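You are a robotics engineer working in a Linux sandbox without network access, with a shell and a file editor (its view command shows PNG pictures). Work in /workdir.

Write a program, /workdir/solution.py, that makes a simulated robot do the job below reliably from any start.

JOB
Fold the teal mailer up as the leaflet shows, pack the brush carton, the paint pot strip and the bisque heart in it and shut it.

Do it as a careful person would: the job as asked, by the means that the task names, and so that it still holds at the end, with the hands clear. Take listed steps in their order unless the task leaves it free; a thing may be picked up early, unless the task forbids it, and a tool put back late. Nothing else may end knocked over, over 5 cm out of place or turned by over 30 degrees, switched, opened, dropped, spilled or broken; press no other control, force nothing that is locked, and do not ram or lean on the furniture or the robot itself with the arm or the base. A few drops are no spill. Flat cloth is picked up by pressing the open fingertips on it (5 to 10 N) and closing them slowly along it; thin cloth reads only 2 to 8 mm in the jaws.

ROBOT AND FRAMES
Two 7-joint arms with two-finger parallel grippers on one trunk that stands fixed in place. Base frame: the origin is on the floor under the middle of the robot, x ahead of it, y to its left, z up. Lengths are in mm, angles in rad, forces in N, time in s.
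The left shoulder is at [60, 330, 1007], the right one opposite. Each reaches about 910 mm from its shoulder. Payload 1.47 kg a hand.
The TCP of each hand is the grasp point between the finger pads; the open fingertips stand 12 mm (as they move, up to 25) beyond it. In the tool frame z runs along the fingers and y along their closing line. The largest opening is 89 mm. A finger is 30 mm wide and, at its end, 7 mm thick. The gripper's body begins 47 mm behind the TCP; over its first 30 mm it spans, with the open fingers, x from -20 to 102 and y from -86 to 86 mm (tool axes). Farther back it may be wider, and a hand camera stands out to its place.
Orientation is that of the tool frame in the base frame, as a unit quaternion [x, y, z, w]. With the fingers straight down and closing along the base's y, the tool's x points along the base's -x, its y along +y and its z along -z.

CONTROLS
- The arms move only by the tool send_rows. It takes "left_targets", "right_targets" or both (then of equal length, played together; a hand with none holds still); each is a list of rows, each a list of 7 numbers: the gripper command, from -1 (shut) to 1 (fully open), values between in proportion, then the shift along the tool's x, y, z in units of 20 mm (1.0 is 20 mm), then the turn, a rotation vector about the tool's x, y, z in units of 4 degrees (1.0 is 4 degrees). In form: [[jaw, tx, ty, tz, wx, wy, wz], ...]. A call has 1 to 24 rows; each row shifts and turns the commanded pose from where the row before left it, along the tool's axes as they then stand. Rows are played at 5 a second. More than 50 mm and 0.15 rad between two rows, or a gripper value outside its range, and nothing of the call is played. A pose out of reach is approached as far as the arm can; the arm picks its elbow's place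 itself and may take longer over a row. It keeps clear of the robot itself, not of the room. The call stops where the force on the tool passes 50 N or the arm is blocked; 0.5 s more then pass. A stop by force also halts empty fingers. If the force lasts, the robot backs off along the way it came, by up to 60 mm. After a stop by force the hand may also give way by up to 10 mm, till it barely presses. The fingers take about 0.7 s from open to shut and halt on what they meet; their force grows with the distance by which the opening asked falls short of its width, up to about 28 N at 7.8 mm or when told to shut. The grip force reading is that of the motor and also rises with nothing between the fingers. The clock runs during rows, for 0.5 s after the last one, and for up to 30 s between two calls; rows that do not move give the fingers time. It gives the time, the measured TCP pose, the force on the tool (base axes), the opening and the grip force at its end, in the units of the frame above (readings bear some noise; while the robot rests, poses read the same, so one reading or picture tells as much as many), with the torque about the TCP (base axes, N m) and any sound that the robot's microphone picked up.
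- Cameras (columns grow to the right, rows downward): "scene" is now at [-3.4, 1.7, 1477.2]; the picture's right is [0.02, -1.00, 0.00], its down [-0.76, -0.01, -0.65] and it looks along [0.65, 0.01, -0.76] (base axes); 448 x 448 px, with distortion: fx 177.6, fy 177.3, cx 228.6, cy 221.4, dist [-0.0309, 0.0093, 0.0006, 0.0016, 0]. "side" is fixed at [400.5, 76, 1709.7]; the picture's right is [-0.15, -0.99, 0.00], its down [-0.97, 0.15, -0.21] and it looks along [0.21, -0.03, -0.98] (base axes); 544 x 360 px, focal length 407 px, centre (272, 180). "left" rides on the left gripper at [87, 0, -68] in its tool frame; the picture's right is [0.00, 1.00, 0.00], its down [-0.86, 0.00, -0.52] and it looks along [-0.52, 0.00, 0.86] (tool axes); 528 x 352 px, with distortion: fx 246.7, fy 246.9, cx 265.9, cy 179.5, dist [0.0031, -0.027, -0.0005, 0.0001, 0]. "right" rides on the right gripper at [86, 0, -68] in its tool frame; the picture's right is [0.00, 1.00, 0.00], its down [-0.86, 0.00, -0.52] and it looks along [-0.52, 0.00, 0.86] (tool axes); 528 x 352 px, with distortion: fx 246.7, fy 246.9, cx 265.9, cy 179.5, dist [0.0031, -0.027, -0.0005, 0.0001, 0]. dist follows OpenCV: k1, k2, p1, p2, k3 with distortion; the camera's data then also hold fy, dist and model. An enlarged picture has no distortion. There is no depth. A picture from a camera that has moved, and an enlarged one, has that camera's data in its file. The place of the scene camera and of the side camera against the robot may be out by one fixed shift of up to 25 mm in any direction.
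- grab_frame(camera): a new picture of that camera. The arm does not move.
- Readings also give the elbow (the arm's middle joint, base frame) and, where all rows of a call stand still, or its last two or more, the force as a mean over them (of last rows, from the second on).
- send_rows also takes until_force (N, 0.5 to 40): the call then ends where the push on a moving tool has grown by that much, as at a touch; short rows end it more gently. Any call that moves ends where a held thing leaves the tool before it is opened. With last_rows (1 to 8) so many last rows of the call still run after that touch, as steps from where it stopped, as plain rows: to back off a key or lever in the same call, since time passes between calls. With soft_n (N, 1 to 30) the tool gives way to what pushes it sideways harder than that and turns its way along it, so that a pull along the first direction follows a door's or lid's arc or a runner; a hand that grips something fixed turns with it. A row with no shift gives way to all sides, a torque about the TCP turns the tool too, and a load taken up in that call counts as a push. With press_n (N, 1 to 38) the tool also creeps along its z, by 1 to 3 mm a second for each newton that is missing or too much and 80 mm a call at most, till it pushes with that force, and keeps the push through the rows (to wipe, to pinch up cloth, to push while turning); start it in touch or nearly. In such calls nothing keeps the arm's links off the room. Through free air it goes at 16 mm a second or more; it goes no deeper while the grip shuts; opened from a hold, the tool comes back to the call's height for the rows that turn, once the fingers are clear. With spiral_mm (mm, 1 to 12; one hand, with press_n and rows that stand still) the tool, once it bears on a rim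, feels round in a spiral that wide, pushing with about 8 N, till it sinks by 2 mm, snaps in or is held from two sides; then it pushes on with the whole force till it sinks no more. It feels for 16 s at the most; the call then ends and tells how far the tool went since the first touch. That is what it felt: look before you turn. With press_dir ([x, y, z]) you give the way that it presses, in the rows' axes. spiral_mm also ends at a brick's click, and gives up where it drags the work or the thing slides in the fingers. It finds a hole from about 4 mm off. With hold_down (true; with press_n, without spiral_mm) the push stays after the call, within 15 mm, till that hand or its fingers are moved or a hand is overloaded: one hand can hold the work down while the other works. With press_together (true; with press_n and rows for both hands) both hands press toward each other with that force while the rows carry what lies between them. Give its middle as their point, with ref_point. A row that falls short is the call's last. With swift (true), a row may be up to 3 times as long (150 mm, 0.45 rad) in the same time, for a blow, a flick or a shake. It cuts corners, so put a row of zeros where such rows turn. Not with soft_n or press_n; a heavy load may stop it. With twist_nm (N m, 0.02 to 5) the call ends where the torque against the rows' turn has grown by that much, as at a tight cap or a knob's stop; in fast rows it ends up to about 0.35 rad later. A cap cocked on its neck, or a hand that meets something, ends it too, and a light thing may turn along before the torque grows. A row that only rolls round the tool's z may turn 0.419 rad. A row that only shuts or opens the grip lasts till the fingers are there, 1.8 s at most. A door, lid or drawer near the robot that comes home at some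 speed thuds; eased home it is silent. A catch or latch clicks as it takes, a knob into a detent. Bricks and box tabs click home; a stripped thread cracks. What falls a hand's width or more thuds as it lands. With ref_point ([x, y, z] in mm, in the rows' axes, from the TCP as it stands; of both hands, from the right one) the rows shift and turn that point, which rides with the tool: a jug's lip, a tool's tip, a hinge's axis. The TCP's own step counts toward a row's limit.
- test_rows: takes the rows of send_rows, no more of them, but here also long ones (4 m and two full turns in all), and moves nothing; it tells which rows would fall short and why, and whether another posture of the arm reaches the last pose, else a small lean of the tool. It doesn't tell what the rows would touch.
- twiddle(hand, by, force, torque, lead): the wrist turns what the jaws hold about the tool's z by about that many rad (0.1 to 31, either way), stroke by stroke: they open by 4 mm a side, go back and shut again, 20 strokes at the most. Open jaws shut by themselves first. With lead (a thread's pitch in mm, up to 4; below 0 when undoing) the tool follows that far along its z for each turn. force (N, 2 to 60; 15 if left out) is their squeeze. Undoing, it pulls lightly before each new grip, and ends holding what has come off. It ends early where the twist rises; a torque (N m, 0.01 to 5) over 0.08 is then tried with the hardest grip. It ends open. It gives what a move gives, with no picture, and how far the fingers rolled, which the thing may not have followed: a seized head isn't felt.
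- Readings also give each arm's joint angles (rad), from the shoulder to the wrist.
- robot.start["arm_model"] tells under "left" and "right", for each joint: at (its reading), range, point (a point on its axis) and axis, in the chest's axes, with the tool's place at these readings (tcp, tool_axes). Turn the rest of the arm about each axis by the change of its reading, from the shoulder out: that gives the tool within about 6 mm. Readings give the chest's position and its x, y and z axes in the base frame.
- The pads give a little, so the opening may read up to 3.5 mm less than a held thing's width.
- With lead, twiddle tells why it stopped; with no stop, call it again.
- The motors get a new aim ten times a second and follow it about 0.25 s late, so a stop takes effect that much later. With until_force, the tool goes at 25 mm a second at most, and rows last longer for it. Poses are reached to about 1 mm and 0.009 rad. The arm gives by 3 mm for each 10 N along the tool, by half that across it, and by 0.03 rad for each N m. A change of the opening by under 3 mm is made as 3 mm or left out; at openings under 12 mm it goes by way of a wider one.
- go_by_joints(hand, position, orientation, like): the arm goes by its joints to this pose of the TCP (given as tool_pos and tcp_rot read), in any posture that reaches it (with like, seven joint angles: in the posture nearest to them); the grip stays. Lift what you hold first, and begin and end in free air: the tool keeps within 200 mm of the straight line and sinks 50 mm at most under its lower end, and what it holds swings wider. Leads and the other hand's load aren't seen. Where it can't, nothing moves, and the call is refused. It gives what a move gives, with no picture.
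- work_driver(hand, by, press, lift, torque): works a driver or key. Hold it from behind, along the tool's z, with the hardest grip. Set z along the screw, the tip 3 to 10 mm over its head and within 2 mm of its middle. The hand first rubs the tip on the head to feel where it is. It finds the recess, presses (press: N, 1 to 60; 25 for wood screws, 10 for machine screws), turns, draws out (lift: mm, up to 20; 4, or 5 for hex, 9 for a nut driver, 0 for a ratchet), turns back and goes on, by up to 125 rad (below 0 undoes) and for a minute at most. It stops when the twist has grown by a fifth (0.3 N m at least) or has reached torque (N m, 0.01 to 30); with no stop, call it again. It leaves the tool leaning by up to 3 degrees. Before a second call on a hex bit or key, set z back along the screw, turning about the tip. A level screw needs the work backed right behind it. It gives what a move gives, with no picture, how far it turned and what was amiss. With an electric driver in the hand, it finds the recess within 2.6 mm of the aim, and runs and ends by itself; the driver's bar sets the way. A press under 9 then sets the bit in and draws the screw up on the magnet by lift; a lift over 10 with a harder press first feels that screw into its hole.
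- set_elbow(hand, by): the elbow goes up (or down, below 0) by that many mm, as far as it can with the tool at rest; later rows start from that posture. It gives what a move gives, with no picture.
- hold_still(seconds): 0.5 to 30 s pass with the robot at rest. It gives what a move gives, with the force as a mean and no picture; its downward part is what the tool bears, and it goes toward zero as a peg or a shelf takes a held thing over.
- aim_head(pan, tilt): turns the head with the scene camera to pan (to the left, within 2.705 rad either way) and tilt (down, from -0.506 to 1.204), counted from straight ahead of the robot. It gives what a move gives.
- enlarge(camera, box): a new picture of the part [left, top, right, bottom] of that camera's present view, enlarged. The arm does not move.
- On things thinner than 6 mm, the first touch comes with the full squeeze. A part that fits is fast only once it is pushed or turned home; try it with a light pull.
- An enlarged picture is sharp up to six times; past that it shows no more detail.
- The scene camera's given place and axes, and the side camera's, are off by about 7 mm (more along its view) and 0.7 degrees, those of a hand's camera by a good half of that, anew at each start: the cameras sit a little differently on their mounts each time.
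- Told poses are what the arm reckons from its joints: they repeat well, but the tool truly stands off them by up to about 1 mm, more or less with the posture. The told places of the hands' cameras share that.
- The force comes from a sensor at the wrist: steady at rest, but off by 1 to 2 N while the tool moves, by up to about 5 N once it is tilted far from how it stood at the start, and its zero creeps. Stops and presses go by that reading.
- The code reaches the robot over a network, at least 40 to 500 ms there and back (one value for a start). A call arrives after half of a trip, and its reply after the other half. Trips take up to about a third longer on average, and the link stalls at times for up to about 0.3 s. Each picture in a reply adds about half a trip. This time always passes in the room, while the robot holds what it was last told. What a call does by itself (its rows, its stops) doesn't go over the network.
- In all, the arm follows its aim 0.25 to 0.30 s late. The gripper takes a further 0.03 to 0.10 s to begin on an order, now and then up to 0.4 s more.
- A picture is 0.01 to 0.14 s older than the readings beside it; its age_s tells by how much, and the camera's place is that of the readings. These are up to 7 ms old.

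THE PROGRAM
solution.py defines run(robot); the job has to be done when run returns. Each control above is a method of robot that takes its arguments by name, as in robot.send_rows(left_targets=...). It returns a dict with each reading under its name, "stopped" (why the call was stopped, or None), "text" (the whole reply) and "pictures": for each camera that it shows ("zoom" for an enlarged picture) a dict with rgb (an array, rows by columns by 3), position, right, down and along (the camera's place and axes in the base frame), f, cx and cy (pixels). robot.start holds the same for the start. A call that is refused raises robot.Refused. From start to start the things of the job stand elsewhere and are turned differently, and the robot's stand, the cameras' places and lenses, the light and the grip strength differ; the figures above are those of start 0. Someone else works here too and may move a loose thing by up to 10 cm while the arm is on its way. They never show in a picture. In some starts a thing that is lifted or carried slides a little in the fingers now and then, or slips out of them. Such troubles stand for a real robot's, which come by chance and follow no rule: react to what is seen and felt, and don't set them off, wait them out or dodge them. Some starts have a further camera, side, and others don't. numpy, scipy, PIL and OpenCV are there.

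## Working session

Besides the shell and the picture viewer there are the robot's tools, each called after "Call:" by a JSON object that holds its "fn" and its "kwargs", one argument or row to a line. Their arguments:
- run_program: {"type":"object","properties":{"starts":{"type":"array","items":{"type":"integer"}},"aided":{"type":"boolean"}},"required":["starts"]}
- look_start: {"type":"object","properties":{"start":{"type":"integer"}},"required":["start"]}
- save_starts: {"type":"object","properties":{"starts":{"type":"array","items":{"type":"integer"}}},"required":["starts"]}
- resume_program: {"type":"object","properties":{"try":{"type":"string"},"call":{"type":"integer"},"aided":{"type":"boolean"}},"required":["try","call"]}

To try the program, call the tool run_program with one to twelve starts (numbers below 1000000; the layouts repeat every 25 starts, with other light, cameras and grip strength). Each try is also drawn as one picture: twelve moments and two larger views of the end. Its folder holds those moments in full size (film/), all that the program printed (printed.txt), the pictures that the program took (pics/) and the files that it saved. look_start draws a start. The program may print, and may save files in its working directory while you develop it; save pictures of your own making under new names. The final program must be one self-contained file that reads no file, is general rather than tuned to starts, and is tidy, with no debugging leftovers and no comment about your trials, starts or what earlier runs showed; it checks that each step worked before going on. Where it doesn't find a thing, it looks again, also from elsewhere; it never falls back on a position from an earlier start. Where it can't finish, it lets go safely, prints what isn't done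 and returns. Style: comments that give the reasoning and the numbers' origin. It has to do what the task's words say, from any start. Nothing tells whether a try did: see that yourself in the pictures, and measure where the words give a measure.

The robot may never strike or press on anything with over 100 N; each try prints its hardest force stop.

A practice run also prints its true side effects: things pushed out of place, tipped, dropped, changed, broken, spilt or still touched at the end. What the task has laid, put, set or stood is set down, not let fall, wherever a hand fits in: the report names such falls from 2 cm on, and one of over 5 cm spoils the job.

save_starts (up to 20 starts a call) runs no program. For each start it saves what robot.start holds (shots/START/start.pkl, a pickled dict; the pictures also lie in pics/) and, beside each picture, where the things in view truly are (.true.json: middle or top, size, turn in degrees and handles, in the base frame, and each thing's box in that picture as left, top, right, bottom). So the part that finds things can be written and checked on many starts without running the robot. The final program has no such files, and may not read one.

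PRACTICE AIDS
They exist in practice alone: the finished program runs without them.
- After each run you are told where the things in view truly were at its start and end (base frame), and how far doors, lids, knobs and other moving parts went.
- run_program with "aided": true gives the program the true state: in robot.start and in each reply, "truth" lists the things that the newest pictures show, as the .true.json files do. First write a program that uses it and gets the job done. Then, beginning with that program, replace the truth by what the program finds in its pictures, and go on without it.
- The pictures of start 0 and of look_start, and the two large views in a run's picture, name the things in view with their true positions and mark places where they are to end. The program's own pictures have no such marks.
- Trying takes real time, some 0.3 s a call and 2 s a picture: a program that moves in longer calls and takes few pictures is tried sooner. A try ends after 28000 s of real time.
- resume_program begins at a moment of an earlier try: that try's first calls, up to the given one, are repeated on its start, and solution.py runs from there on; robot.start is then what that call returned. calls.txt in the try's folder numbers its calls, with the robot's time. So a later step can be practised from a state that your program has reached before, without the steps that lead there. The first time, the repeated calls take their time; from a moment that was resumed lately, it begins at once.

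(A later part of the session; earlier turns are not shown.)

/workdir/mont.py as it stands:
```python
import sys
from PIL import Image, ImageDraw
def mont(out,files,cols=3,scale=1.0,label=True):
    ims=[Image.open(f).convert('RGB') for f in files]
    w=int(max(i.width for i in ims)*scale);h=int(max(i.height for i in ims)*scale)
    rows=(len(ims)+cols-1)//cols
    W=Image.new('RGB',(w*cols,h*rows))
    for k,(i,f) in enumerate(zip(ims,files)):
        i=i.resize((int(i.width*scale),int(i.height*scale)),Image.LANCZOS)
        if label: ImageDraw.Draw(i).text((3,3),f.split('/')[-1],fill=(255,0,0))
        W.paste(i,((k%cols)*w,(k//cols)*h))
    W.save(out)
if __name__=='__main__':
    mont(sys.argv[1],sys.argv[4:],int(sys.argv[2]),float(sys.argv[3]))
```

View /workdir/start0/pics/000_scene.png

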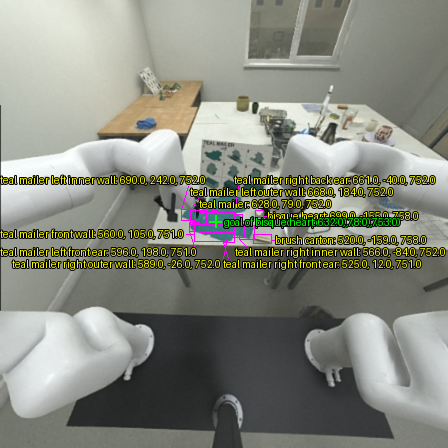

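View /workdir/v/lay.png

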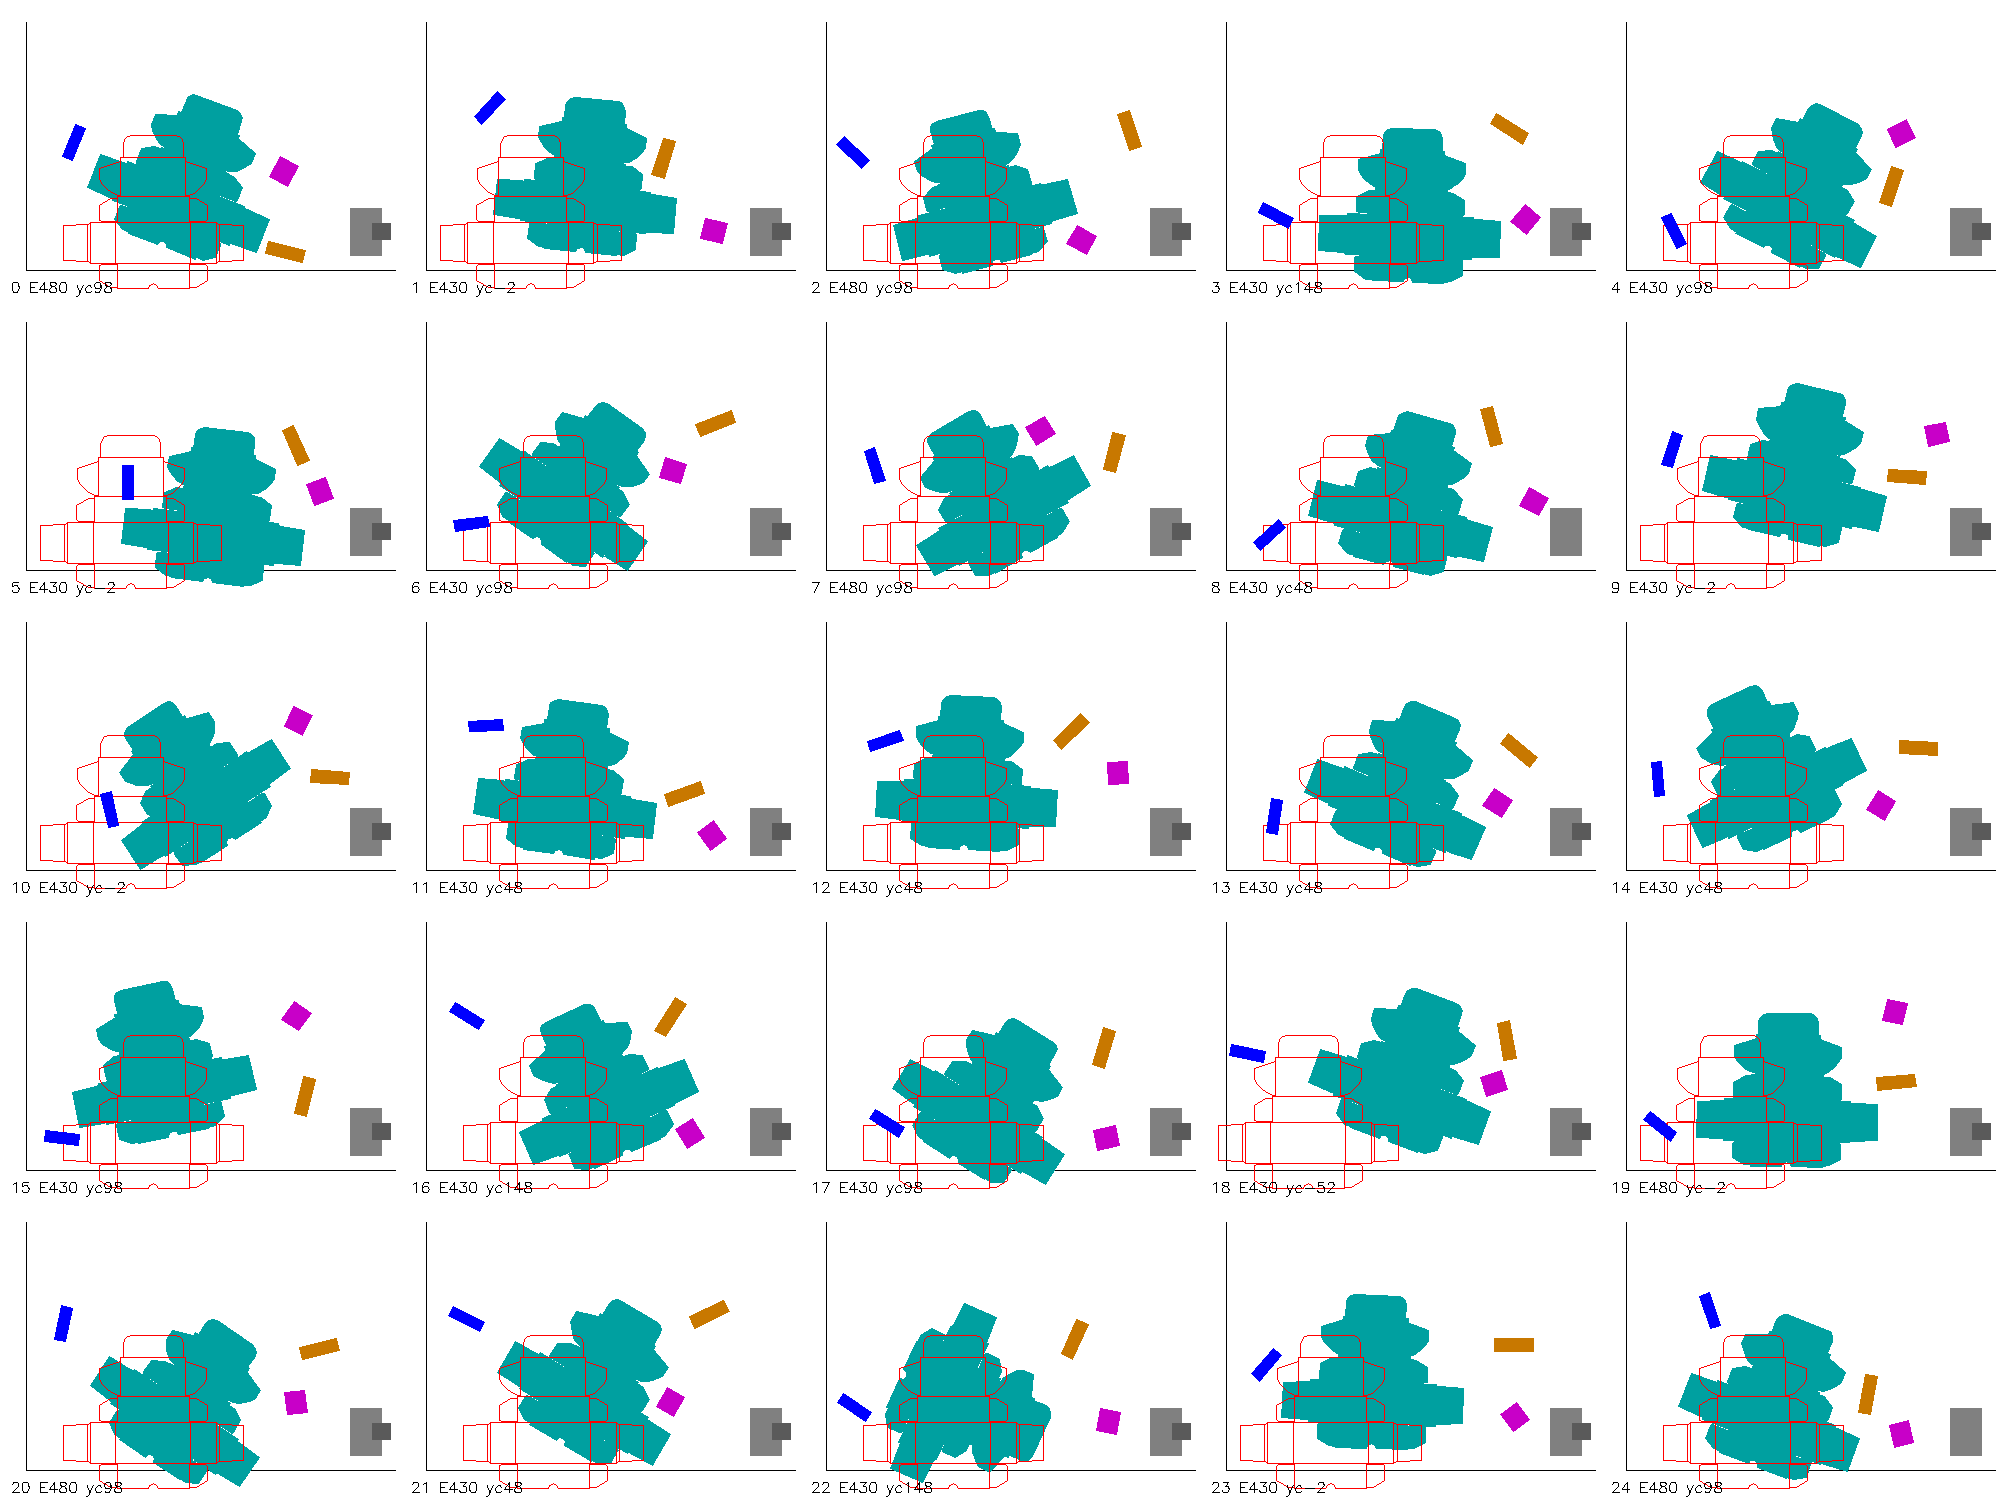

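```bash
cd /workdir; ls runs/044*/pics | head -80 | tr '\n' ' '; echo; ls runs/047*/pics | tr '\n' ' '; echo; ls runs/045*/pics | tr '\n' ' '; cat runs/047*/printed.txt | cut -c1-200 | head -40; cat start0/pics/000_scene.json; echo; cat runs/047*/pics/*zoom.json | head -30
```

```text
080_right.json 080_right.png 086_right.json 086_right.png 088_right.json 088_right.png 095_left.json 095_left.png 099_left.json 099_left.png 102_left.json 102_left.png 105_left.json 105_left.png 108_left.json 108_left.png 110_left.json 110_left.png 113_left.json 113_left.png 115_left.json 115_left.png 120_left.json 120_left.png 126_right.json 126_right.png 133_left.json 133_left.png 135_left.json 135_left.png 146_right.json 146_right.png 150_right.json 150_right.png 153_right.json 153_right.png 155_left.json 155_left.png 158_right.json 158_right.png 160_right.json 160_right.png 163_right.json 163_right.png 166_right.json 166_right.png 168_right.json 168_right.png 172_right.json 172_right.png 178_right.json 178_right.png 181_right.json 181_right.png 183_right.json 183_right.png 194_right.json 194_right.png 198_right.json 198_right.png 203_right.json 203_right.png 205_right.json 205_right.png 207_right.json 207_right.png 213_left.json 213_left.png 218_right.json 218_right.png 220_right.json 220_right.png 226_left.json 226_left.png 229_left.json 229_left.png 231_left.json 231_left.png 242_left.json 242_left.png 
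313_zoom.json 313_zoom.png 317_scene.json 317_scene.png 318_zoom.json 318_zoom.png 328_right.json 328_right.png 332_left.json 332_left.png 334_right.json 334_right.png 336_right.json 336_right.png 338_right.json 338_right.png 340_right.json 340_right.png 342_right.json 342_right.png 344_right.json 344_right.png 346_right.json 346_right.png 348_right.json 348_right.png 350_right.json 350_right.png 352_right.json 352_right.png 354_right.json 354_right.png 357_right.json 357_right.png 359_right.json 359_right.png 364_zoom.json 364_zoom.png 
258_right.json 258_right.png 260_right.json 260_right.png 264_scene.json 264_scene.png 265_zoom.json 265_zoom.png 269_left.json 269_left.png 275_right.json 275_right.png 279_right.json 279_right.png 283_right.json 283_right.png 288_left.json 288_left.png 291_left.json 291_left.png 295_left.json 295_left.png 302_left.json 302_left.png 304_left.json 304_left.png 307_left.json 307_left.png 309_zoom.json 309_zoom.png 311_right.json 311_right.png 317_zoom.json 317_zoom.png 324_left.json 324_left.png 326_right.json 326_right.png 329_right.json 329_right.png 331_right.json 331_right.png 333_right.json 333_right.png 335_right.json 335_right.png 337_right.json 337_right.png 340_right.json 340_right.png 342_right.json 342_right.png 344_right.json 344_right.png 346_right.json 346_right.png 348_right.json 348_right.png 354_zoom.json 354_zoom.png 421 free r(-10.6 -199.7 170.4) F(1.3 0.1 0.4) M[560, 139, 751] -10 t0 LID=-4 T=49 rfe=89 rbe=89 lo=90 ro=90 lt=90 rt=88 ri=91 lw=91 rw=104
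424 elbow 12>54 in 2 l(16.3 167.9 239.6) F(0.2 0.4 0.3) M[560, 139, 751] -10 t0 LID=-4 T=49 rfe=89 rbe=89 lo=90 ro=90 lt=90 rt=88 ri=91 lw=91 rw=104
437 hold r(2.2 -90.3 57.3) F(-4.2 -4.6 20.4) M[562, 140, 751] -9 t0 F=90 B=90 LID=-4 T=49 rfe=91 rbe=91 ro=91 rt=88 ri=91 lw=91 rw=104
441 front l(-56.2 25.4 37.0) F(0.2 0.4 0.6) r(2.9 -89.6 57.2) F(-4.0 -4.3 25.0) M[563, 141, 751] -10 t0 F=90 lfe=89 rfe=91 lo=90 ro=90 lt=90 rt=88 li=89 ri=91 lw=91 rw=104
dx 4.2516391566961715
446 over l(21.2 1.0 128.7) F(0.3 0.2 0.6) r(-1.0 -89.3 57.2) F(-3.4 -3.3 24.9) M[564, 141, 751] -10 t0 F=90 B=90 LID=-4 T=49 rfe=91 ro=90 lt=90 rt=88 ri=91 lw=91 rw=104
449 55 l(-29.9 1.1 137.1) F(1.9 1.3 3.4) r(-0.9 -89.2 57.2) F(-3.1 -2.7 24.6) M[564, 141, 751] -10 t0 F=90 B=91 LID=29 T=49 rfe=91 ro=90 lt=90 rt=88 ri=91 lw=91 rw=103
452 55,45 l(-14.8 1.1 128.3) F(1.1 0.1 3.0) r(-0.8 -89.1 57.6) F(-3.0 -2.8 24.6) M[564, 141, 751] -10 t0 F=90 B=91 LID=30 T=52 rfe=91 ro=90 lt=90 rt=88 ri=91 lw=91 rw=103
453 55,70 l(-14.7 0.6 120.7) F(0.5 0.6 2.4) r(-0.6 -89.1 57.6) F(-2.5 -2.2 23.8) M[564, 141, 751] -10 t0 F=90 B=91 LID=31 T=73 rfe=91 ro=90 lt=90 rt=88 ri=91 lw=91 rw=103
455 53,92 l(-14.2 0.7 111.2) F(-0.7 -0.5 3.0) r(-0.5 -89.1 57.6) F(-2.4 -2.3 23.8) M[564, 141, 751] -10 t0 F=90 B=91 LID=34 T=93 rfe=91 ro=90 lt=90 rt=88 ri=91 lw=91 rw=103
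457 49,110 l(-12.4 0.6 102.5) F(-1.4 1.1 3.6) r(-0.4 -88.9 57.6) F(-2.4 -1.9 24.1) M[564, 142, 751] -10 t0 F=90 B=91 LID=38 T=111 rfe=91 ro=90 lt=90 rt=88 ri=91 lw=91 rw=103
458 43,121 l(-12.6 1.0 93.6) F(-4.4 0.9 5.3) r(-0.0 -88.7 57.1) F(-1.4 -1.3 23.2) M[565, 142, 751] -10 t0 F=90 B=90 LID=46 T=116 rfe=91 ro=90 lt=90 rt=88 ri=91 lw=91 rw=103
459 32,123 l(-14.2 0.7 82.5) F(-5.1 1.6 7.8) r(0.2 -88.6 57.1) F(-0.7 -0.4 24.3) M[566, 142, 751] -10 t0 F=90 B=88 LID=57 T=116 rfe=91 ro=90 lt=90 rt=88 ri=91 lw=91 rw=103
461 23,114 l(-15.2 0.5 76.6) F(-3.8 1.7 7.7) r(0.3 -88.6 57.1) F(-0.7 -0.3 24.2) M[566, 142, 751] -10 t0 F=90 B=89 LID=64 T=110 rfe=91 ro=90 lt=90 rt=88 ri=91 lw=91 rw=103
462 22 l(-24.4 0.6 79.6) F(2.8 1.2 4.5) r(0.3 -88.6 57.1) F(-0.9 -0.4 24.2) M[566, 142, 751] -10 t0 F=89 B=91 LID=60 T=107 rfe=91 ro=90 lt=90 rt=88 ri=91 lw=91 rw=103
464 5 l(-52.3 1.0 74.7) F(1.6 0.4 2.8) r(0.2 -88.4 57.1) F(-0.7 -0.1 24.5) M[565, 142, 751] -10 t0 F=89 LID=83 T=96 lfe=89 rfe=91 ro=90 lt=90 rt=88 ri=91 lw=91 rw=103
466 press l(-52.5 0.9 65.1) F(0.4 0.5 3.4) r(0.2 -88.4 57.1) F(-0.7 -0.2 24.2) M[565, 142, 751] -10 t0 F=89 LID=92 T=88 lfe=89 rfe=91 ro=90 lt=90 rt=88 ri=91 lw=91 rw=103
470 dwell l(-52.6 1.0 65.1) F(0.6 0.4 3.3) r(0.3 -88.3 57.1) F(-0.6 -0.1 24.1) M[565, 142, 751] -10 t0 F=89 LID=92 T=88 lfe=89 rfe=91 ro=90 lt=90 rt=88 ri=91 lw=91 rw=103
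473 off l(-52.9 1.2 119.8) F(0.3 0.2 0.4) r(0.4 -88.3 57.1) F(-0.6 -0.3 24.0) M[565, 142, 751] -10 t0 F=89 B=91 LID=92 T=88 rfe=91 ro=90 lt=90 rt=88 ri=91 lw=91 rw=103
SHORT right 19.1 [0.25, 0.552, 0.414, 1.796, -0.087, 0.677, 2.405] [243.0, -261.9, 1232.0] []
488 free l(-0.3 198.2 150.3) F(0.1 0.3 0.5) r(-4.0 -129.5 130.2) F(0.5 1.0 0.1) M[561, 139, 751] -10 t0 LID=92 lfe=89 rfe=90 lo=90 ro=90 lt=90 rt=88 li=89 ri=91 lw=91 rw=103
{"position": [-3.4, 1.7, 1477.2], "right": [0.0179, -0.9998, 0.0], "down": [-0.7628, -0.0137, -0.6465], "along": [0.6464, 0.0116, -0.7629], "f": 177.6, "cx": 228.6, "cy": 221.4, "fy": 177.3, "dist": [-0.0309, 0.0093, 0.0006, 0.0016, 0], "model": "radial", "age_s": 0.084}
{"position": [-1.3, -3.6, 1479.8], "right": [-0.0359, -0.9994, 0.0], "down": [-0.7455, 0.0268, -0.666], "along": [0.6656, -0.0239, -0.746], "f": 1497.1, "cx": 497.1, "cy": 234.6, "age_s": 0.114}{"position": [-1.4, -3.7, 1479.8], "right": [-0.0361, -0.9993, 0.0], "down": [-0.7455, 0.0269, -0.666], "along": [0.6656, -0.024, -0.7459], "f": 1497.1, "cx": 489.6, "cy": 227.0, "age_s": 0.132}{"position": [-1.4, -3.7, 1479.8], "right": [-0.036, -0.9994, 0.0], "down": [-0.7455, 0.0269, -0.666], "along": [0.6656, -0.024, -0.7459], "f": 1795.5, "cx": 559.9, "cy": 156.1, "age_s": 0.123}
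```

```bash
cd /workdir; python3 mont.py v/a.png 4 1.0 shots/12/pics/000_scene.png shots/12/pics/000_side.png shots/12/pics/000_left.png shots/12/pics/000_right.png shots/18/pics/000_scene.png shots/22/pics/000_scene.png shots/22/pics/000_left.png shots/22/pics/000_right.png; ls shots/*/pics/000_side.png | wc -l
```

```text
25
```

View /workdir/v/a.png

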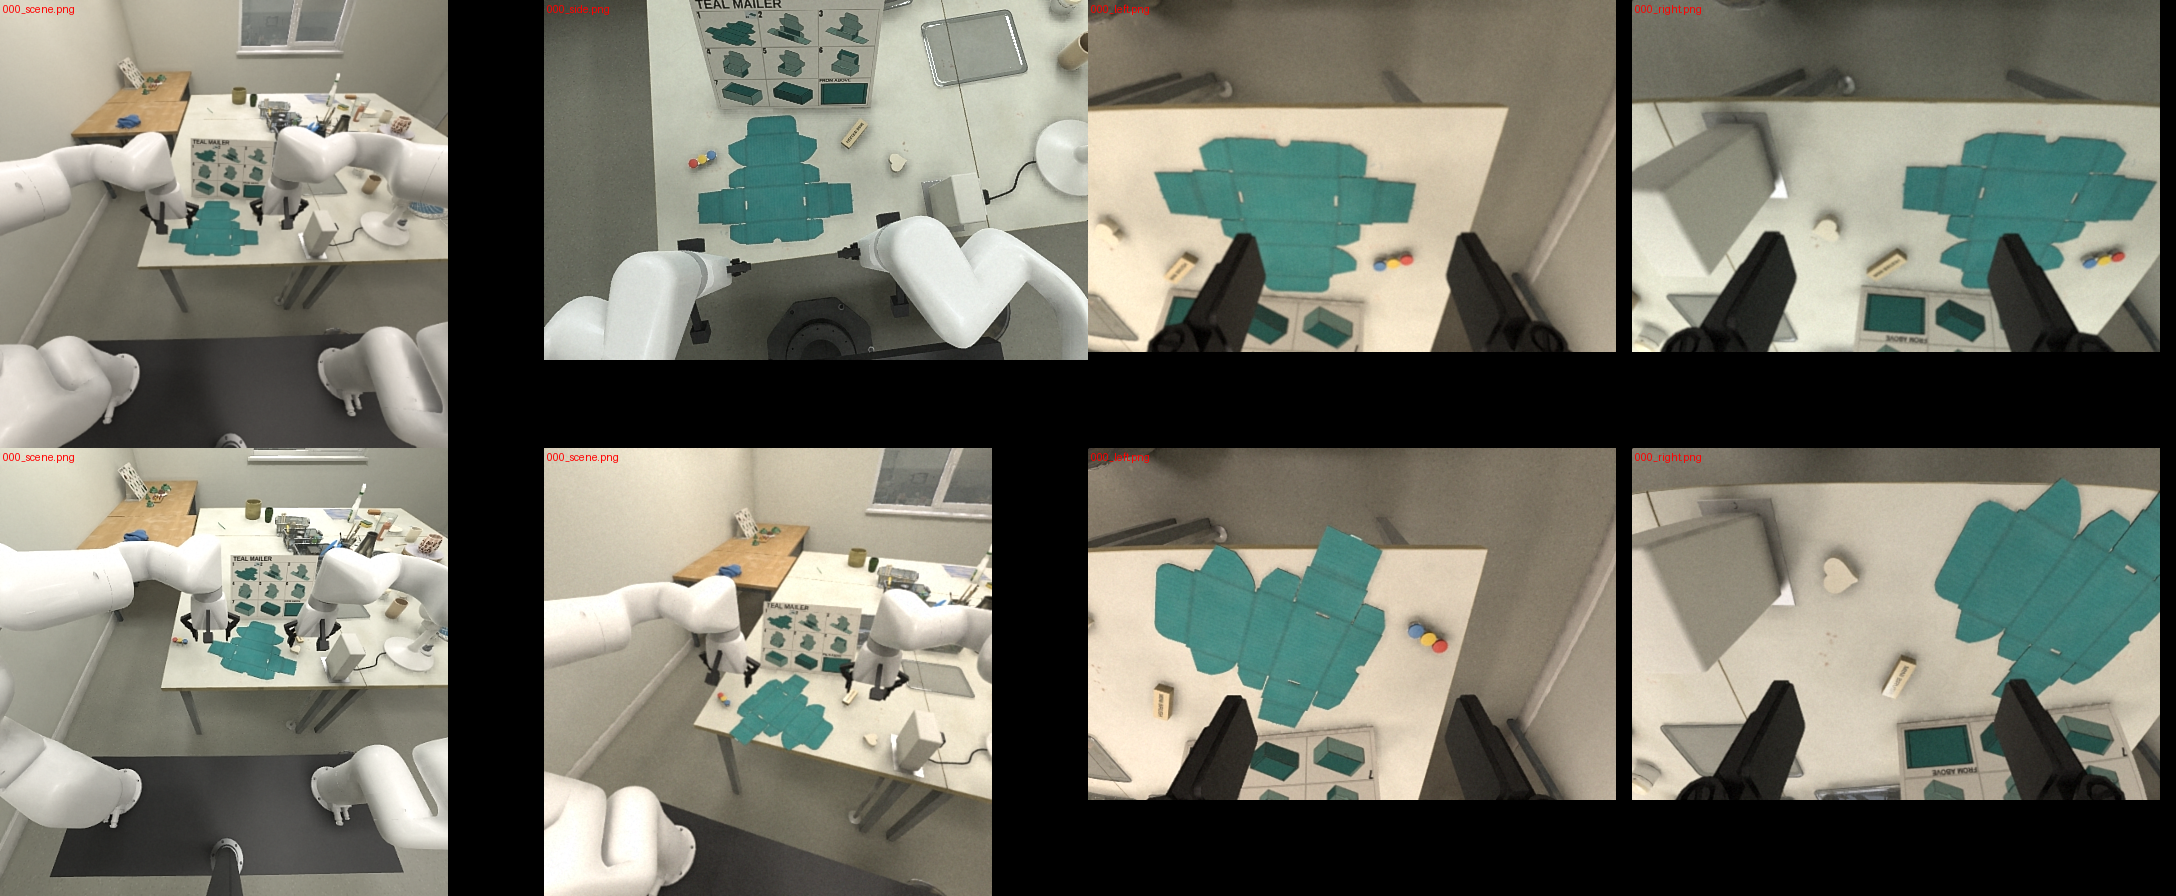

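```bash
cd /workdir; python3 mont.py v/a.png 4 0.9 runs/044*/pics/{086_right,115_left,120_left,126_right,163_right,183_right,220_right,242_left}.png runs/045*/pics/{265_zoom,309_zoom}.png runs/047*/pics/{318_zoom,364_zoom}.png; grep -h "STOP" runs/*/printed.txt | cut -c1-170 | sed 's/[0-9.]\+/N/g' | sort | uniq -c | sort -rn | head -20; head -c 1500 runs/047*/calls.txt
```

```text
      5 STOP stopped in row N (left hand): the held thing left the tool; the commanded pose is now the measured one
      2 STOP stopped in row N (right hand): the held thing left the tool; the commanded pose is now the measured one
      2 STOP stopped in row N (left hand): the force on the tool passed its limit at N N (the readings are from after the stop); the commanded pose is now the measured one
      1 STOP stopped in row N (right hand): the force on the tool passed its limit at N N (the readings are from after the stop); the commanded pose is now the measured one
      1 STOP stopped in row N (right hand): the arm was blocked (arm near the robot's body); the commanded pose is now the measured one
1 6.0 s send_rows
2 9.3 s send_rows
3 10.9 s send_rows
4 12.8 s send_rows
5 14.5 s send_rows
6 19.9 s send_rows
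7 22.9 s send_rows
8 23.9 s send_rows
9 29.3 s send_rows
10 32.1 s send_rows
11 32.9 s send_rows
12 34.9 s send_rows
13 37.1 s send_rows
14 39.1 s send_rows
15 40.9 s send_rows
16 44.1 s send_rows
17 47.1 s send_rows
18 47.9 s send_rows
19 50.1 s send_rows
20 51.7 s send_rows
21 56.7 s send_rows
22 56.8 s grab_frame
23 60.6 s send_rows
24 66.2 s send_rows
25 68.0 s send_rows
26 68.0 s grab_frame
27 71.7 s send_rows
28 71.7 s grab_frame
29 73.8 s send_rows
30 79.3 s hold_still
31 79.4 s grab_frame
32 81.8 s send_rows
33 84.4 s send_rows
34 85.5 s send_rows
35 87.1 s send_rows
36 87.1 s grab_frame
37 93.4 s send_rows
38 97.6 s send_rows
39 98.4 s send_rows
40 100.6 s send_rows
41 102.2 s send_rows
42 103.6 s send_rows
43 107.4 s send_rows
44 107.5 s grab_frame
45 109.3 s send_rows
46 110.3 s send_rows
47 110.4 s grab_frame
48 111.5 s send_rows
49 113.7 s send_rows
50 115.3 s send_rows
51 118.8 s send_rows
52 118.9 s grab_frame
53 120.1 s send_rows
54 125.7 s hold_still
55 125.7 s grab_frame
56 127.8 s send_rows
57 128.8 s send_rows
58 129.8 s send_rows
59 131.2 s send_rows
60 131.3 s grab_frame
61 132.3 s send_rows
62 136.2 s send_rows
63 137.4 s send_rows
64 139.6 s send_rows
65 139.6 s grab_frame
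66 141.3 s send_rows
67 141.3 s grab_frame
68 144.8 s send_rows
69 145.9 s go_by_joints
70 147.3 s send_rows
71 148.5 s send_rows
72 150.3 s send_rows
73 150.4 s grab_frame
```

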